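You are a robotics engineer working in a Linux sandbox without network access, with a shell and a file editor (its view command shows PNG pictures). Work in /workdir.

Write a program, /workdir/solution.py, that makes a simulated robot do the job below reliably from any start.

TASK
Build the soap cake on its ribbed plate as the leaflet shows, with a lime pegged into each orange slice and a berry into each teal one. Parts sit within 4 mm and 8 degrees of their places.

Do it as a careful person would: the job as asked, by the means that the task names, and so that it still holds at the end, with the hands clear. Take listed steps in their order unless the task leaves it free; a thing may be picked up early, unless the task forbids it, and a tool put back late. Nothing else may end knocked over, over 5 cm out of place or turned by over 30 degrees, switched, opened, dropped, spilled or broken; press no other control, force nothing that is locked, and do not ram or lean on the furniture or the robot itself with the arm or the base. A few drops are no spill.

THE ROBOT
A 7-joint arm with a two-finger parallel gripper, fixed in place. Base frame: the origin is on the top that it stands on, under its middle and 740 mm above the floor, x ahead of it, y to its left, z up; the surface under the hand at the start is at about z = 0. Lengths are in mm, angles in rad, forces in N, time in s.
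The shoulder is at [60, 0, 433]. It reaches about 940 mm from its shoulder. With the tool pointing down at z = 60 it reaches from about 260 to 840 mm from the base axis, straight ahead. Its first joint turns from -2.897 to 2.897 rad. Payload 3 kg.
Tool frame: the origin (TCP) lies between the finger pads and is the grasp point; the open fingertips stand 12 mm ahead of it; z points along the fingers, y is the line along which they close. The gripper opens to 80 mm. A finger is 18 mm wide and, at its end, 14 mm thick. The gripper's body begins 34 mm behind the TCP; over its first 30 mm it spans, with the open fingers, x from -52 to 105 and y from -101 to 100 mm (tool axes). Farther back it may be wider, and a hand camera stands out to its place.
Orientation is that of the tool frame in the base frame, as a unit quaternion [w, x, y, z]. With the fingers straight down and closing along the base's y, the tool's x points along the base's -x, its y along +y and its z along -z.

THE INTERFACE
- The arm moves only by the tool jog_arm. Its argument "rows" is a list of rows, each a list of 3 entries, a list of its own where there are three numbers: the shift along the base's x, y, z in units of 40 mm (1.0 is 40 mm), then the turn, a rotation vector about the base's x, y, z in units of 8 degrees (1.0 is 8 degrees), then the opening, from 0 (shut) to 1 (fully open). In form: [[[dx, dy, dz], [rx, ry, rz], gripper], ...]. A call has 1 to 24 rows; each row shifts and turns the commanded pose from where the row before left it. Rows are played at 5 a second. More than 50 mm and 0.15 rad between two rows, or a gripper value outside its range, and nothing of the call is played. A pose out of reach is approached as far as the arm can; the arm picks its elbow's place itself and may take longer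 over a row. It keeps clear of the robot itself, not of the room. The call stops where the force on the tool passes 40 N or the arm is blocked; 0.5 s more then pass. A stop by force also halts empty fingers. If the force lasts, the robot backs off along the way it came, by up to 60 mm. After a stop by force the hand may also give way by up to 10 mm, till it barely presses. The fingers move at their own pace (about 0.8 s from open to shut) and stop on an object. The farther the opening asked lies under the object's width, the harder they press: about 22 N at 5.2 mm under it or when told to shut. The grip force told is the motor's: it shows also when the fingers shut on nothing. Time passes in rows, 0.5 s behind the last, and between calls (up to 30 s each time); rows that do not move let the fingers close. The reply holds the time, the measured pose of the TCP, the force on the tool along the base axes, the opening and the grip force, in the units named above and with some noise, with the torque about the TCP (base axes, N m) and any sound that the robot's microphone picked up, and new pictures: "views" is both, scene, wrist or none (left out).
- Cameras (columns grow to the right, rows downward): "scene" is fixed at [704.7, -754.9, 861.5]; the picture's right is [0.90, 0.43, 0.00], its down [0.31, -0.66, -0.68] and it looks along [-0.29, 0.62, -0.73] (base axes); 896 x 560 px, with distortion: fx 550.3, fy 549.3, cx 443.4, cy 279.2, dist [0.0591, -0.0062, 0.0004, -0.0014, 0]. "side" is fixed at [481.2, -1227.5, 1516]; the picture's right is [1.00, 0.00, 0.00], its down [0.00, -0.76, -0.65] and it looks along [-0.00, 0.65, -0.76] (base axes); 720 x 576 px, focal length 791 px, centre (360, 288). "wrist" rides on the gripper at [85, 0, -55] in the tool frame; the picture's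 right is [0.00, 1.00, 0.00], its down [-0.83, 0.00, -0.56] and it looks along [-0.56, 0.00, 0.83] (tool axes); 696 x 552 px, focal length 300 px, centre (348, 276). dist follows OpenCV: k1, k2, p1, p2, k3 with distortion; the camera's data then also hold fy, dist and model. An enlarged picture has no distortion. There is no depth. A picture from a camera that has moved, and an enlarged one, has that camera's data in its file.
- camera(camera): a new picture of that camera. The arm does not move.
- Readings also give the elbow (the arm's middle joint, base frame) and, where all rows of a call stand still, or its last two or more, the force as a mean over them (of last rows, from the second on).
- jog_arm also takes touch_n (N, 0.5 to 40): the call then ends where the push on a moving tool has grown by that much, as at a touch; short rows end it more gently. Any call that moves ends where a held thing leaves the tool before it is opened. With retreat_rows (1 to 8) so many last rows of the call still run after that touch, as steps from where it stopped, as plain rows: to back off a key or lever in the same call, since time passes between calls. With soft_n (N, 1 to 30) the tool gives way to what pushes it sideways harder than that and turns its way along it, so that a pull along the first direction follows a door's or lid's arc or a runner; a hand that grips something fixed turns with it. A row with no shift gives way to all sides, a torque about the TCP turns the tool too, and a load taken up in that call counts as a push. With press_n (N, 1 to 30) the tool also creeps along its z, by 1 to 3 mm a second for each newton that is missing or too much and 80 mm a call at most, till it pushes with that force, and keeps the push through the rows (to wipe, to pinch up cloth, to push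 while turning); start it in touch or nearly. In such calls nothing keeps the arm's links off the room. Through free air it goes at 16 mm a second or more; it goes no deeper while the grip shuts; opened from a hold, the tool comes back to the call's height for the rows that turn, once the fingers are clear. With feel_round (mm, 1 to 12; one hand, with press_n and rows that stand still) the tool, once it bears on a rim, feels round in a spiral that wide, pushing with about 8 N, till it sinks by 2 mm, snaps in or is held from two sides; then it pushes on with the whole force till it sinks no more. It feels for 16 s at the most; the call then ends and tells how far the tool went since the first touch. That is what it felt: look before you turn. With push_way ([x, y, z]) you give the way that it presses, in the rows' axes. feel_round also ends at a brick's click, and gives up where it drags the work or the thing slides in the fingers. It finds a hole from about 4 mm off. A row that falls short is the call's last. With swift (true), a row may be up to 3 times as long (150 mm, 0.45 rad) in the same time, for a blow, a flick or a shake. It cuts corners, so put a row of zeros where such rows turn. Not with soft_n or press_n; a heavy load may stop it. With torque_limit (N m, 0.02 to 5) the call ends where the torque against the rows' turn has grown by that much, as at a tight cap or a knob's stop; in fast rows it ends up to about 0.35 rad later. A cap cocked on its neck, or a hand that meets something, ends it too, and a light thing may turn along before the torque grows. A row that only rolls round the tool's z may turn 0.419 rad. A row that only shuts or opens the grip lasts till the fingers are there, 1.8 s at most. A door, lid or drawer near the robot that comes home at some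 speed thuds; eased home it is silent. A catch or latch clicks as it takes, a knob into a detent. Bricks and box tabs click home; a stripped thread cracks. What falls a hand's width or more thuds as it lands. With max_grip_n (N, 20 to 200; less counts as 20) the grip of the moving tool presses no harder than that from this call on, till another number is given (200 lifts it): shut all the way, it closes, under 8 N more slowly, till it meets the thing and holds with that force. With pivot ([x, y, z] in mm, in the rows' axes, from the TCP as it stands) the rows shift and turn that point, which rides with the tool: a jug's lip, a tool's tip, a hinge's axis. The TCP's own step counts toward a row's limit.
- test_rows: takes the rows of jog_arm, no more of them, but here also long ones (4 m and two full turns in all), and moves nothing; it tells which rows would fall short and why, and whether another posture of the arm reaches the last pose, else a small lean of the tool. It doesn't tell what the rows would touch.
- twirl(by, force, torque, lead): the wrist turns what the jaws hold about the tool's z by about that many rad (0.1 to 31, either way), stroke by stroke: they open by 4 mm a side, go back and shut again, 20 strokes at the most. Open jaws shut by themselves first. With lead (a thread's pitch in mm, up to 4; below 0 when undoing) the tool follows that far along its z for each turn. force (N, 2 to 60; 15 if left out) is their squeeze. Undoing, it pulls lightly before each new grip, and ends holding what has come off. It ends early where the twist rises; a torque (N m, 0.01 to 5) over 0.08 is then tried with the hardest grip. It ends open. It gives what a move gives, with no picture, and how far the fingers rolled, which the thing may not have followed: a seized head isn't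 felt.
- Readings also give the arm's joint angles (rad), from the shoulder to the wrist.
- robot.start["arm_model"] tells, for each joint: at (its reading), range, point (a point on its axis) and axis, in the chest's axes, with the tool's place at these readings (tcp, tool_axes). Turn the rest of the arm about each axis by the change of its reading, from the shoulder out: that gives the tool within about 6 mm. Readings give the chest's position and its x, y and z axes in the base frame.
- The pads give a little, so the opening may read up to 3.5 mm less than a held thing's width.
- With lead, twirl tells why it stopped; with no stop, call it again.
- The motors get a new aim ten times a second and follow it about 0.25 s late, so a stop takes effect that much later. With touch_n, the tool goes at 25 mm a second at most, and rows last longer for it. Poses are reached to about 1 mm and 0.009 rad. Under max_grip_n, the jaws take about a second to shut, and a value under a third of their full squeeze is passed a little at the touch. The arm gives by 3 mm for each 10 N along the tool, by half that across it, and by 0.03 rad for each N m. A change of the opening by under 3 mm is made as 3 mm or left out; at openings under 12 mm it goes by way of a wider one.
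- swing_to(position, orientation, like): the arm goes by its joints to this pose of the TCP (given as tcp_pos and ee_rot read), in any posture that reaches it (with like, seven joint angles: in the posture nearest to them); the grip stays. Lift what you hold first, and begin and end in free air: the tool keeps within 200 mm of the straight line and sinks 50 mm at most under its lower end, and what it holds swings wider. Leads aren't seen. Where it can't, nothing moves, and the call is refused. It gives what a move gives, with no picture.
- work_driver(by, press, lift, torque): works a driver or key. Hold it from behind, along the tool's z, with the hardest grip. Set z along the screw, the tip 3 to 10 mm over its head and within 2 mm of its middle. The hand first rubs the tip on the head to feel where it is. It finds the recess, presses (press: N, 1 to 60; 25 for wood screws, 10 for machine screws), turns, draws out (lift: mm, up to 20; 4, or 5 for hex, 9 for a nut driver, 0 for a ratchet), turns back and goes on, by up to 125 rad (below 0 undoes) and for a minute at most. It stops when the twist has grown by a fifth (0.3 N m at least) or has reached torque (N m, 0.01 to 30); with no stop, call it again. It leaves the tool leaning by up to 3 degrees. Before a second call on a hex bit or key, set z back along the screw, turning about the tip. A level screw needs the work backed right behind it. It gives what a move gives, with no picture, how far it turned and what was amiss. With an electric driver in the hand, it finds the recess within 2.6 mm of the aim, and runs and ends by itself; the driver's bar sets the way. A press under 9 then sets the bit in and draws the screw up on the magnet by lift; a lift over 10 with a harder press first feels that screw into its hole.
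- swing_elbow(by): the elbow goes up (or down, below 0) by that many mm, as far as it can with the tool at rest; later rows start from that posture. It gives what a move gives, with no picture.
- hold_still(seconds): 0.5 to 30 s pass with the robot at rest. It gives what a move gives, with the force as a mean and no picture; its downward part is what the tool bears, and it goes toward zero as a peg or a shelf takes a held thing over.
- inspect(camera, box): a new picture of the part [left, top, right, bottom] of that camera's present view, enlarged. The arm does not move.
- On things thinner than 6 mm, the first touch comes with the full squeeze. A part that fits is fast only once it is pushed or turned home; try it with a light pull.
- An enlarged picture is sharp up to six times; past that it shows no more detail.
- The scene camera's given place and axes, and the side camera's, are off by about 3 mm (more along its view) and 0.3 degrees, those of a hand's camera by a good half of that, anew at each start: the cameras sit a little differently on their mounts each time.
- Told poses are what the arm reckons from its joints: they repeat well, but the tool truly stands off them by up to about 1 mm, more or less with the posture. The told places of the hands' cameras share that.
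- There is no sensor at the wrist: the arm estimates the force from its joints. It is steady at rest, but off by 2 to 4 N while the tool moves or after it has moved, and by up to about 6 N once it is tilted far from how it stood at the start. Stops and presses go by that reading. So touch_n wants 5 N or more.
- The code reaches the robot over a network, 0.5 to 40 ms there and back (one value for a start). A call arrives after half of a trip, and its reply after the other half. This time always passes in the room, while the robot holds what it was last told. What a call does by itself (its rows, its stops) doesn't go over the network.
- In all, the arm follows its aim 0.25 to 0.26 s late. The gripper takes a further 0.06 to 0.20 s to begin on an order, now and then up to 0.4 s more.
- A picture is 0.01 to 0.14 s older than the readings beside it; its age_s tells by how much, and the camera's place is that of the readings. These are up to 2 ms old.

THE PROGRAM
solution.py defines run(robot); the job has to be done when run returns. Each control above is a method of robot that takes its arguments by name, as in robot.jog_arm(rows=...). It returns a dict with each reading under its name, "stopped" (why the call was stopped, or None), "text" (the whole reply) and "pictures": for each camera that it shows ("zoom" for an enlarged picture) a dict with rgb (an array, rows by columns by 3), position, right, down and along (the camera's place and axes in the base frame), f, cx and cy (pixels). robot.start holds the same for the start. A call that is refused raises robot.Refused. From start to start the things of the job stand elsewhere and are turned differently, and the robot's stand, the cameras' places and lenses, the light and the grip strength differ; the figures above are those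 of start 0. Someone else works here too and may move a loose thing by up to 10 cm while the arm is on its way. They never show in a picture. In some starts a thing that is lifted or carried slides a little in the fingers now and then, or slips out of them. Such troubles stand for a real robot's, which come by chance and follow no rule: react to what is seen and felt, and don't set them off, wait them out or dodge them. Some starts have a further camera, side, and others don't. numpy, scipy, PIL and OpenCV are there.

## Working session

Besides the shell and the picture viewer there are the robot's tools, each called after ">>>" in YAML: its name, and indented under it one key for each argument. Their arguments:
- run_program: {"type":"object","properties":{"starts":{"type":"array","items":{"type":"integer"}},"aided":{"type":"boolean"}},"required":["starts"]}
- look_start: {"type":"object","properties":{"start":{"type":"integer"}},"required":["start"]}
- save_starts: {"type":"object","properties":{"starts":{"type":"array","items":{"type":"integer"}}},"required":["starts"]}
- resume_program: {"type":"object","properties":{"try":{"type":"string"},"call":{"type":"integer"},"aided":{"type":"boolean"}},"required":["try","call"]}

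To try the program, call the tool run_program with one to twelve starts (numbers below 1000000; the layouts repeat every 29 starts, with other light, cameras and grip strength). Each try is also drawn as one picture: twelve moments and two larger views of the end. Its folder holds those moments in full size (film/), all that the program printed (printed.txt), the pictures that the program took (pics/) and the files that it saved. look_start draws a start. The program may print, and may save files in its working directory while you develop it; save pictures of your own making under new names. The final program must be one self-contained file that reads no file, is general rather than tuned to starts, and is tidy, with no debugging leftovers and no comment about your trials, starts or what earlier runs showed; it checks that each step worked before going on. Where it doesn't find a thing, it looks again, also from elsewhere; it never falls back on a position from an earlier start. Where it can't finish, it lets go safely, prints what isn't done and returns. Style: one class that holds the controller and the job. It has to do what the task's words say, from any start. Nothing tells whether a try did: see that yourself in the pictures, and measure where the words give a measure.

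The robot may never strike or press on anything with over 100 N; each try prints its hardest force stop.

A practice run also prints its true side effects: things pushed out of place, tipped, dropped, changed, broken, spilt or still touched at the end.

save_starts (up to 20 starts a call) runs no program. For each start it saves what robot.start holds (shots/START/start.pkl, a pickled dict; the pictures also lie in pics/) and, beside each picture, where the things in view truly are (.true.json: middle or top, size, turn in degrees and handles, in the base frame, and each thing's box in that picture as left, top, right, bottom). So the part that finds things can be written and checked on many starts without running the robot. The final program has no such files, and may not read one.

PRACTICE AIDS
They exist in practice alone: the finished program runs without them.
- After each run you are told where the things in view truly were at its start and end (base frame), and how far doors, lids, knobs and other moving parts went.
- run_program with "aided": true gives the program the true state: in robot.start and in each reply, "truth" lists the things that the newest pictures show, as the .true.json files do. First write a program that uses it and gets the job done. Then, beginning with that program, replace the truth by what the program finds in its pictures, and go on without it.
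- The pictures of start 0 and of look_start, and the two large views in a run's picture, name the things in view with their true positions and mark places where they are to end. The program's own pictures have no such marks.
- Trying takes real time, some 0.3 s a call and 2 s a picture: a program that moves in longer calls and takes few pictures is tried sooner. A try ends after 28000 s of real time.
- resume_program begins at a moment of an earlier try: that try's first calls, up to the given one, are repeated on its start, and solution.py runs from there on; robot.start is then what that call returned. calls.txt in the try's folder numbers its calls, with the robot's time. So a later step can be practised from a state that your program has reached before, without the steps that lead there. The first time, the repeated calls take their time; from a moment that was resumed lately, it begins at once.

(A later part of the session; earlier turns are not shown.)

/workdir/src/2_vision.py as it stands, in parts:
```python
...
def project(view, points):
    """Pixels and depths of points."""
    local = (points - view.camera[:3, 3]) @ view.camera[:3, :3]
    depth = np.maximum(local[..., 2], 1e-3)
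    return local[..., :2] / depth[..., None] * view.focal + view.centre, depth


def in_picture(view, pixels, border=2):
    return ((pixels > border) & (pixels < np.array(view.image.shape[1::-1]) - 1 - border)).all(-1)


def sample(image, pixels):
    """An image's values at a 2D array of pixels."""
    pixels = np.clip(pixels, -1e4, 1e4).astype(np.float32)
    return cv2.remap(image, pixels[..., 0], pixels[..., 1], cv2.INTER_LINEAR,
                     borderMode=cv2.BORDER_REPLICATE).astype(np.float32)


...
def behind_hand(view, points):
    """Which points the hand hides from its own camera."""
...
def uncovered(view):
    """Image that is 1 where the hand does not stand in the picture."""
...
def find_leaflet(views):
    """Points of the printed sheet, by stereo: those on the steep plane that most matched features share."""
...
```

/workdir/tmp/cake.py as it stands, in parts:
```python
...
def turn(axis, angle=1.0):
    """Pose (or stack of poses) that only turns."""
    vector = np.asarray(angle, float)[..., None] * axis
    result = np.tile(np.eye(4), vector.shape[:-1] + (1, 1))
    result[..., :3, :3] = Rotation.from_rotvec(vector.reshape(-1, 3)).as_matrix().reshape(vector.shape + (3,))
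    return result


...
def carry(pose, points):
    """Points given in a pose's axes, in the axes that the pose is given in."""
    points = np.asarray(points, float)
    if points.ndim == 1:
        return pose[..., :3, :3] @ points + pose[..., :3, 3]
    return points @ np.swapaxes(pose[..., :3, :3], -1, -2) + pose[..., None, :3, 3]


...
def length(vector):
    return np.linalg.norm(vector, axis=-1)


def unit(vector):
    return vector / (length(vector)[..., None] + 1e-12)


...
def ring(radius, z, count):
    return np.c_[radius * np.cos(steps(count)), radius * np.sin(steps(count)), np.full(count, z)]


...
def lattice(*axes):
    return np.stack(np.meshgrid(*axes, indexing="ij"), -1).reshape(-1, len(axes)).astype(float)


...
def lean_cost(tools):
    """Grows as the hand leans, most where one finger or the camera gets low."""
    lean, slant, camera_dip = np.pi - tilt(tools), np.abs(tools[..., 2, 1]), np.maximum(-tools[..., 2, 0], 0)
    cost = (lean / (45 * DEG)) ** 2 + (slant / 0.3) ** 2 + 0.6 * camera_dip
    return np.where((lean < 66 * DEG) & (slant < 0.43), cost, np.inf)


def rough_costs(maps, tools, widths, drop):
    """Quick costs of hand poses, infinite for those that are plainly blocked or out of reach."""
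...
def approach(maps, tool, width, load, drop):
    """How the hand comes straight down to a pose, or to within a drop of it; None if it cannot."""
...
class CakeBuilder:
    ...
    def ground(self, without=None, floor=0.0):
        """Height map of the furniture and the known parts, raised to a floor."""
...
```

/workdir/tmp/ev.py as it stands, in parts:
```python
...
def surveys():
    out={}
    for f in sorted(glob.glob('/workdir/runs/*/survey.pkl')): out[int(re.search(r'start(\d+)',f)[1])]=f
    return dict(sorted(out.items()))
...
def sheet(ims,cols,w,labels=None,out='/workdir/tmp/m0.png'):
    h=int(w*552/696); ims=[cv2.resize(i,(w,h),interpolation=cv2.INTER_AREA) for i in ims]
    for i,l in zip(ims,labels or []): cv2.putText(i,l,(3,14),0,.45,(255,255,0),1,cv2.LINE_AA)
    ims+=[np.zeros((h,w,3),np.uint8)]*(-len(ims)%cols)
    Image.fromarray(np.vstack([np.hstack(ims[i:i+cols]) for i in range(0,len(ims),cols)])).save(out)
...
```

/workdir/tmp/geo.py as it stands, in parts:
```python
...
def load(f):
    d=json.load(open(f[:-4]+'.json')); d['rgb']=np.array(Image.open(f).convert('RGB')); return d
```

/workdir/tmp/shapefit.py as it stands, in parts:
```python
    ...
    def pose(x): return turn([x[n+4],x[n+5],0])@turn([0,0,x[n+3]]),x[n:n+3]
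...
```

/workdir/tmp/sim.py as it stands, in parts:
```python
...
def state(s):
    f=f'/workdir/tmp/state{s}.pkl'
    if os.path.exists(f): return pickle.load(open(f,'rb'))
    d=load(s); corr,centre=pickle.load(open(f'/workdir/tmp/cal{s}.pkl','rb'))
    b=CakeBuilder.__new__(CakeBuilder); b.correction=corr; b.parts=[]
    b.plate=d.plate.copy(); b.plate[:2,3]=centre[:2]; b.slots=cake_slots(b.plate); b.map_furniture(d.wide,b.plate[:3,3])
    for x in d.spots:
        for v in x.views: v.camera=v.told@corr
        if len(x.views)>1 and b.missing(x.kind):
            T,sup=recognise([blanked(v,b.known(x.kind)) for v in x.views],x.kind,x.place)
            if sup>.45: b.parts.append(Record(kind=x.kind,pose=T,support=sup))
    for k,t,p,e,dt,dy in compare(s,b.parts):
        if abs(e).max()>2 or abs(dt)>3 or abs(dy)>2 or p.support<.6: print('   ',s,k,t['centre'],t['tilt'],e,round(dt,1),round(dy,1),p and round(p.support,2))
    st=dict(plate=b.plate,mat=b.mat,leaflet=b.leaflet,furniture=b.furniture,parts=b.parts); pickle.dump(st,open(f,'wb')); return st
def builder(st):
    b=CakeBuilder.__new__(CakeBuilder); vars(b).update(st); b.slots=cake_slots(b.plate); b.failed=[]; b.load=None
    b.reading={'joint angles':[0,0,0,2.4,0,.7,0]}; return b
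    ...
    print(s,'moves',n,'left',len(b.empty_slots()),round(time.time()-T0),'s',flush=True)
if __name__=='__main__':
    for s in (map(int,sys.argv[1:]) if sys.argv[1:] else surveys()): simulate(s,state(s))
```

```bash
cd /workdir/tmp; cat > dbg.py <<'EOF'
from sim import *
def advance(s,kind):
    b=builder(state(s))
    for k in RECIPE[:RECIPE.index(kind)]:
        b.parts=[p for p in b.parts if p.kind!=k]+[Record(kind=k,pose=sl.pose) for sl in b.slots if sl.kind==k]
    return b
def pic(b,centre,half=150,tools=()):
    g=b.ground(); c=np.round(centre[:2]-g.origin).astype(int); h=g.height[c[0]-half:c[0]+half,c[1]-half:c[1]+half]
    im=cv2.applyColorMap(np.clip(np.sqrt(h)*22,0,255).astype(np.uint8),cv2.COLORMAP_TURBO)[::-1,::-1,::-1]
    return cv2.copyMakeBorder(np.ascontiguousarray(im),0,0,39,39,cv2.BORDER_CONSTANT)
def why(b,part):
    maps=b.maps(part); holds,widths,costs=GRASPS[part.kind][:3]; tools=part.pose@np.linalg.inv(holds)
    rc=rough_costs(maps,tools,widths,0)
    for w in np.unique(widths):
        m=(widths==w); ok=np.flatnonzero(m&np.isfinite(rc)); 
        ex=[i for i in ok[:600] if approach(maps,tools[i],w,carry(holds[i],CORNERS[part.kind]),0)]
        print('  w',w,'lean ok',(m&np.isfinite(lean_cost(tools))).sum(),'rough',len(ok),'exact',len(ex),sorted({int(np.degrees(np.arcsin(tools[i][2,0]))) for i in ex}))
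if __name__=='__main__':
    ims=[];L=[]
    for s,k,xy in ((2,'orange',(884,211)),(28,'orange',(871,257)),(27,'teal',(809,345)),(12,'lime',(424,-42)),(17,'lime',(337,63)),(21,'lime',(456,-128)),(21,'lime',(234,49)),(22,'lime',(357,9)),(22,'lime',(223,-7)),(6,'lime',(213,-16)),(1,'lime',(175,11)),(24,'lime',(166,-6))):
        b=advance(s,k); part=min((p for p in b.parts if p.kind==k),key=lambda p:length(p.pose[:2,3]-xy))
        print(s,k,xy,'x',part.pose[:3,0],'z',part.pose[:3,2],'low',carry(part.pose,CORNERS[k])[:,2].min().round(1)); why(b,part); ims.append(pic(b,part.pose[:3,3])); L.append(f'{s} {k}')
    sheet(ims,4,378,L)
EOF
python3 dbg.py
```

```text
2 orange (884, 211) x [ 0.89  0.46 -0.  ] z [0. 0. 1.] low 8.5
  w 39.6 lean ok 0 rough 0 exact 0 []
  w 52.7 lean ok 1164 rough 0 exact 0 []
  w 54.5 lean ok 2328 rough 6 exact 0 []
  w 59.0 lean ok 1122 rough 0 exact 0 []
28 orange (871, 257) x [-0.55  0.83  0.  ] z [ 0. -0.  1.] low 8.9
  w 39.6 lean ok 0 rough 0 exact 0 []
  w 52.7 lean ok 1164 rough 0 exact 0 []
  w 54.5 lean ok 2328 rough 0 exact 0 []
  w 59.0 lean ok 1122 rough 0 exact 0 []
27 teal (809, 345) x [ 0.33  0.92 -0.23] z [0.18 0.18 0.97] low 0.2
  w 39.6 lean ok 0 rough 0 exact 0 []
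  w 52.7 lean ok 1164 rough 0 exact 0 []
  w 54.5 lean ok 2106 rough 27 exact 0 []
  w 59.0 lean ok 1026 rough 0 exact 0 []
12 lime (424, -42) x [-0.09 -0.04 -1.  ] z [ 0.88 -0.47 -0.06] low 9.4
  w 12.9 lean ok 0 rough 0 exact 0 []
  w 32.2 lean ok 432 rough 0 exact 0 []
  w 46.1 lean ok 432 rough 0 exact 0 []
17 lime (337, 63) x [-0.11 -0.04 -0.99] z [ 0.54  0.84 -0.09] low 8.2
  w 12.9 lean ok 0 rough 0 exact 0 []
  w 32.2 lean ok 432 rough 0 exact 0 []
  w 46.1 lean ok 432 rough 0 exact 0 []
21 lime (456, -128) x [-0.1   0.09 -0.99] z [ 0.97 -0.22 -0.12] low 8.0
  w 12.9 lean ok 0 rough 0 exact 0 []
  w 32.2 lean ok 432 rough 0 exact 0 []
  w 46.1 lean ok 408 rough 5 exact 0 []
21 lime (234, 49) x [ 0.23 -0.12 -0.96] z [0.69 0.72 0.08] low 0.7
  w 12.9 lean ok 0 rough 0 exact 0 []
  w 32.2 lean ok 408 rough 7 exact 0 []
  w 46.1 lean ok 432 rough 0 exact 0 []
22 lime (357, 9) x [ 0.07 -0.06 -1.  ] z [ 0.05  1.   -0.06] low 8.9
  w 12.9 lean ok 0 rough 0 exact 0 []
  w 32.2 lean ok 432 rough 0 exact 0 []
  w 46.1 lean ok 432 rough 0 exact 0 []
22 lime (223, -7) x [ 0.4  -0.39 -0.83] z [-0.44  0.71 -0.55] low -0.7
  w 12.9 lean ok 0 rough 0 exact 0 []
  w 32.2 lean ok 0 rough 0 exact 0 []
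  w 46.1 lean ok 432 rough 0 exact 0 []
6 lime (213, -16) x [ 0.46 -0.41 -0.79] z [-0.42  0.68 -0.6 ] low 0.2
  w 12.9 lean ok 0 rough 0 exact 0 []
  w 32.2 lean ok 0 rough 0 exact 0 []
  w 46.1 lean ok 408 rough 0 exact 0 []
1 lime (175, 11) x [-0.73  0.68 -0.  ] z [-0.  0.  1.] low 0.1
  w 12.9 lean ok 408 rough 0 exact 0 []
  w 32.2 lean ok 0 rough 0 exact 0 []
  w 46.1 lean ok 408 rough 0 exact 0 []
24 lime (166, -6) x [ 0.97  0.26 -0.  ] z [ 0. -0.  1.] low 9.5
  w 12.9 lean ok 408 rough 0 exact 0 []
  w 32.2 lean ok 0 rough 0 exact 0 []
  w 46.1 lean ok 408 rough 0 exact 0 []
```

View /workdir/tmp/m0.png

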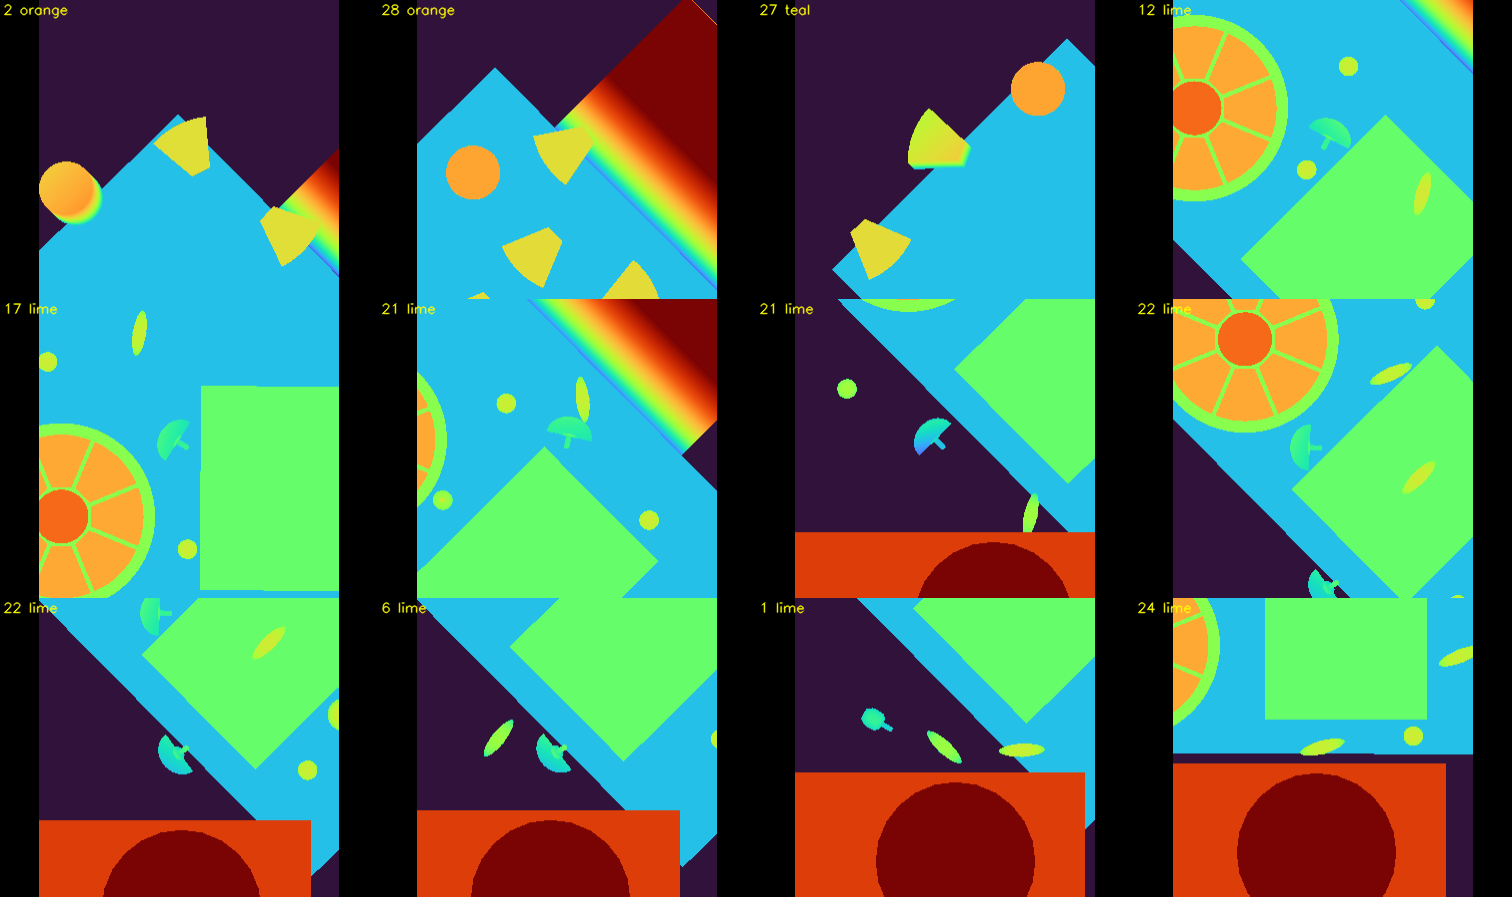

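```bash
cd /workdir/tmp; cat > leaf.py <<'EOF'
from sim import *
ims=[];L=[]
for s in surveys():
    d=load(s); st=state(s); corr,_=pickle.load(open(f'/workdir/tmp/cal{s}.pkl','rb'))
    for v in d.wide: v.camera=v.told@corr
    P=find_leaflet(d.wide); M=st['mat']; Q=carry(np.linalg.inv(M),P)
    if Q[:,1].mean()<0: M=M@turn(Z,np.pi); Q=carry(np.linalg.inv(M),P)
    n=np.linalg.svd(Q-Q.mean(0),full_matrices=False)[2][2]; n*=np.sign(n[2]); c=Q.mean(0)
    print(s,len(P),'x',np.percentile(Q[:,0],(0.5,99.5)).round(),'z',np.percentile(Q[:,2],(0.5,99.5)).round(),'n',n,'foot',round(c@n/n[1]),'plate',carry(np.linalg.inv(M),st['plate'][:3,3]).round())
    a=unit(np.cross(Z,n)); u=np.cross(n,a); foot=np.array([0,c@n/n[1],0])
    G=foot+lattice(np.arange(340,-20,-2.),np.arange(-340,340,2.))@np.array([u,a]); G=carry(M,G).reshape(180,340,3)
    acc=[]
    for v in d.wide:
        px=project(v,G)[0]; w=in_picture(v,px)*sample(uncovered(v),px); acc.append((w.mean(),sample(v.image,px)*w[...,None]))
    im=max(acc,key=lambda t:t[0])[1].astype(np.uint8).copy()
    for x in (-210,210): cv2.line(im,((x+340)//2,0),((x+340)//2,179),(255,0,0))
    cv2.putText(im,str(s),(3,14),0,.5,(255,255,0)); ims.append(im)
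ims+=[ims[0]*0]*(-len(ims)%4); Image.fromarray(np.vstack([np.hstack(ims[i:i+4]) for i in range(0,len(ims),4)])).save('m0.png')
EOF
python3 leaf.py; cat geo.py | head -40
```

```text
0 427 x [-174.  116.] z [ 39. 213.] n [ 0.01 -0.87  0.5 ] foot 165 plate [  1. -58.   0.]
1 500 x [-180.  143.] z [ 40. 202.] n [ 0.   -0.87  0.5 ] foot 164 plate [  0. -58.   0.]
2 204 x [-122.  140.] z [ 36. 203.] n [ 0.   -0.87  0.49] foot 169 plate [  0. -57.   0.]
6 350 x [-176.  134.] z [ 37. 189.] n [ 0.   -0.87  0.5 ] foot 165 plate [ -0. -58.   0.]
7 558 x [-174.  118.] z [ 40. 227.] n [-0.01 -0.87  0.5 ] foot 166 plate [ -1. -56.   0.]
12 258 x [-177.  102.] z [ 42. 203.] n [ 0.   -0.87  0.5 ] foot 166 plate [ -0. -57.   0.]
17 478 x [-163.  117.] z [ 36. 193.] n [-0.   -0.87  0.5 ] foot 165 plate [ -0. -58.   0.]
21 327 x [-180.  119.] z [ 37. 219.] n [ 0.   -0.87  0.5 ] foot 166 plate [ -1. -58.   0.]
22 384 x [-178.  149.] z [ 37. 190.] n [ 0.   -0.87  0.5 ] foot 165 plate [  0. -58.   0.]
24 530 x [-170.   93.] z [ 37. 228.] n [ 0.   -0.87  0.5 ] foot 166 plate [  1. -57.   0.]
25 233 x [-179.  114.] z [ 40. 204.] n [ 0.01 -0.87  0.5 ] foot 167 plate [ -0. -57.   0.]
27 300 x [-178.  116.] z [ 38. 202.] n [ 0.01 -0.87  0.5 ] foot 166 plate [  1. -57.   0.]
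28 332 x [-176.   87.] z [ 40. 183.] n [ 0.   -0.87  0.49] foot 167 plate [ -1. -57.   0.]
import numpy as np, cv2, pickle, json
from PIL import Image
class Cam:
    def __init__(s,d):
        s.p=np.array(d['position'],float); s.R=np.array([d['right'],d['down'],d['along']],float).T
        u,_,v=np.linalg.svd(s.R); s.R=u@v
        s.K=np.array([[d['f'],0,d['cx']],[0,d.get('fy',d['f']),d['cy']],[0,0,1]]); s.d=np.array(d.get('dist',np.zeros(5)),float); s.rgb=d.get('rgb')
    def proj(s,P):
        P=np.asarray(P,float); q=(P.reshape(-1,3)-s.p)@s.R
        x,y=q[:,0]/q[:,2],q[:,1]/q[:,2]; k1,k2,p1,p2,k3=s.d; r=x*x+y*y; g=1+k1*r+k2*r*r+k3*r**3
        xd=x*g+2*p1*x*y+p2*(r+2*x*x); yd=y*g+p1*(r+2*y*y)+2*p2*x*y
        return np.stack([xd*s.K[0,0]+s.K[0,2],yd*s.K[1,1]+s.K[1,2]],1).reshape(P.shape[:-1]+(2,))
    def ray(s,uv):
        n=cv2.undistortPoints(np.array(uv,float).reshape(-1,1,2),s.K,s.d).reshape(-1,2)
        r=np.c_[n,np.ones(len(n))]@s.R.T
        return r/np.linalg.norm(r,axis=1)[:,None]
    def hit(s,uv,z):
        r=s.ray(uv); return s.p+r*((z-s.p[2])/r[:,2:3])
def tri(cams,uvs):
    A=np.zeros((3,3));b=np.zeros(3)
    for c,u in zip(cams,uvs):
        r=c.ray(u)[0]; M=np.eye(3)-np.outer(r,r); A+=M; b+=M@c.p
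    P=np.linalg.solve(A,b); return P,[np.linalg.norm(c.proj(P)-u) for c,u in zip(cams,uvs)]
def start(s): return pickle.load(open(f'/workdir/shots/{s}/start.pkl','rb'))
def load(f):
    d=json.load(open(f[:-4]+'.json')); d['rgb']=np.array(Image.open(f).convert('RGB')); return d
```

View /workdir/tmp/m0.png

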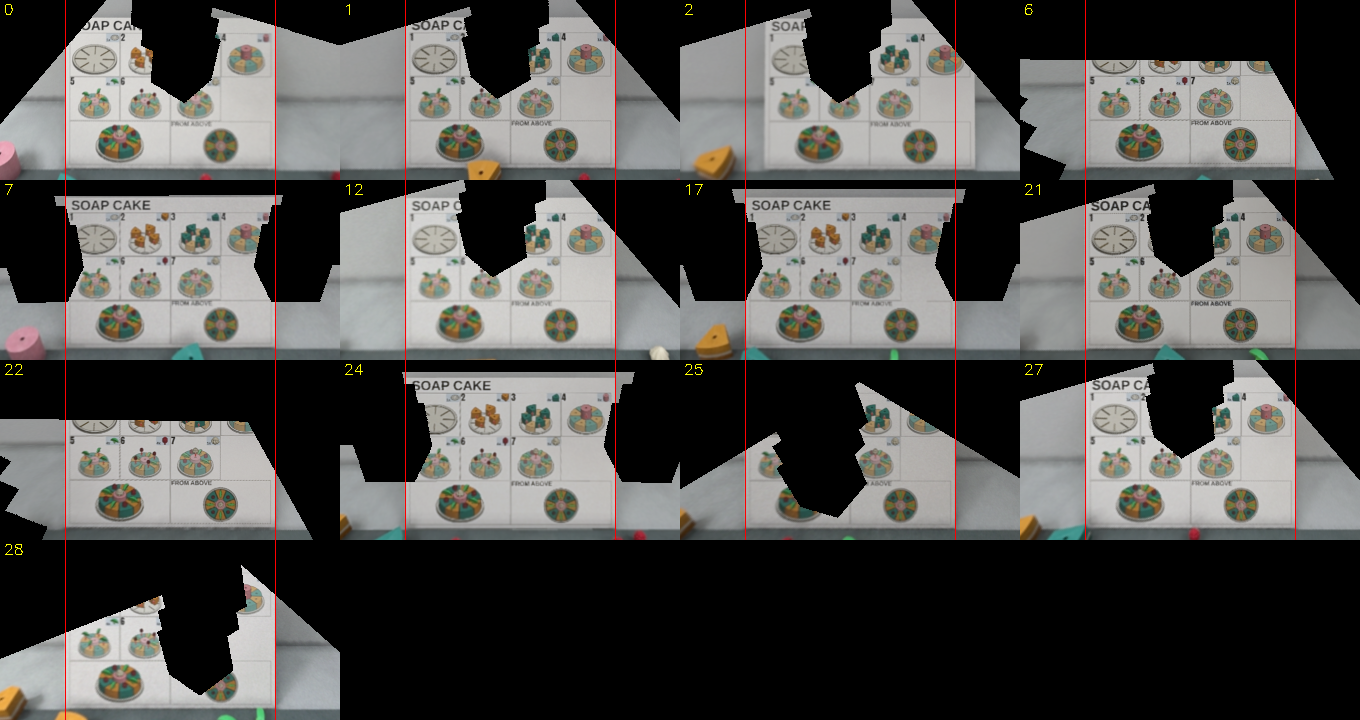

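```bash
cd /workdir/tmp; cat > stand.py <<'EOF'
from ev import *
ims=[];L=[]
for s in (1,2,6,7,12,17,24,25):
    d=load(s); corr,_=pickle.load(open(f'/workdir/tmp/cal{s}.pkl','rb'))
    V=d.wide+[v for x in d.spots for v in x.views]
    for v in V: v.camera=v.told@corr
    P=np.array([[147,0,97],[147,-100,97],[147,100,97],[60,0,170],[60,0,230]])
    def sc(v):
        px,dep=project(v,P); return (in_picture(v,px)&~behind_hand(v,P)).sum()-dep.mean()/2000
    v=max(V,key=sc); im=v.image.copy()
    def poly(Q,c):
        Q=np.concatenate([np.linspace(a,b,12) for a,b in zip(Q,np.roll(Q,-1,0))]); px,dep=project(v,Q); px=px[dep>20]
        if len(px): cv2.polylines(im,[(np.clip(px,-3000,3000)*16).astype(np.int32)],True,c,1,cv2.LINE_AA,4)
    for z in (65,97): poly(np.array([[147,-127,z],[147,214,z],[-195,214,z],[-195,-127,z]]),(255,0,0))
    for r,z in ((78,100),(70,130),(62,170),(60,230),(60,290)): poly(ring(r,z,16)+[60,0,0],(0,160,255))
    ims.append(im); L.append(str(s))
sheet(ims,4,480,L)
EOF
python3 stand.py
```

```text
(no output)
```

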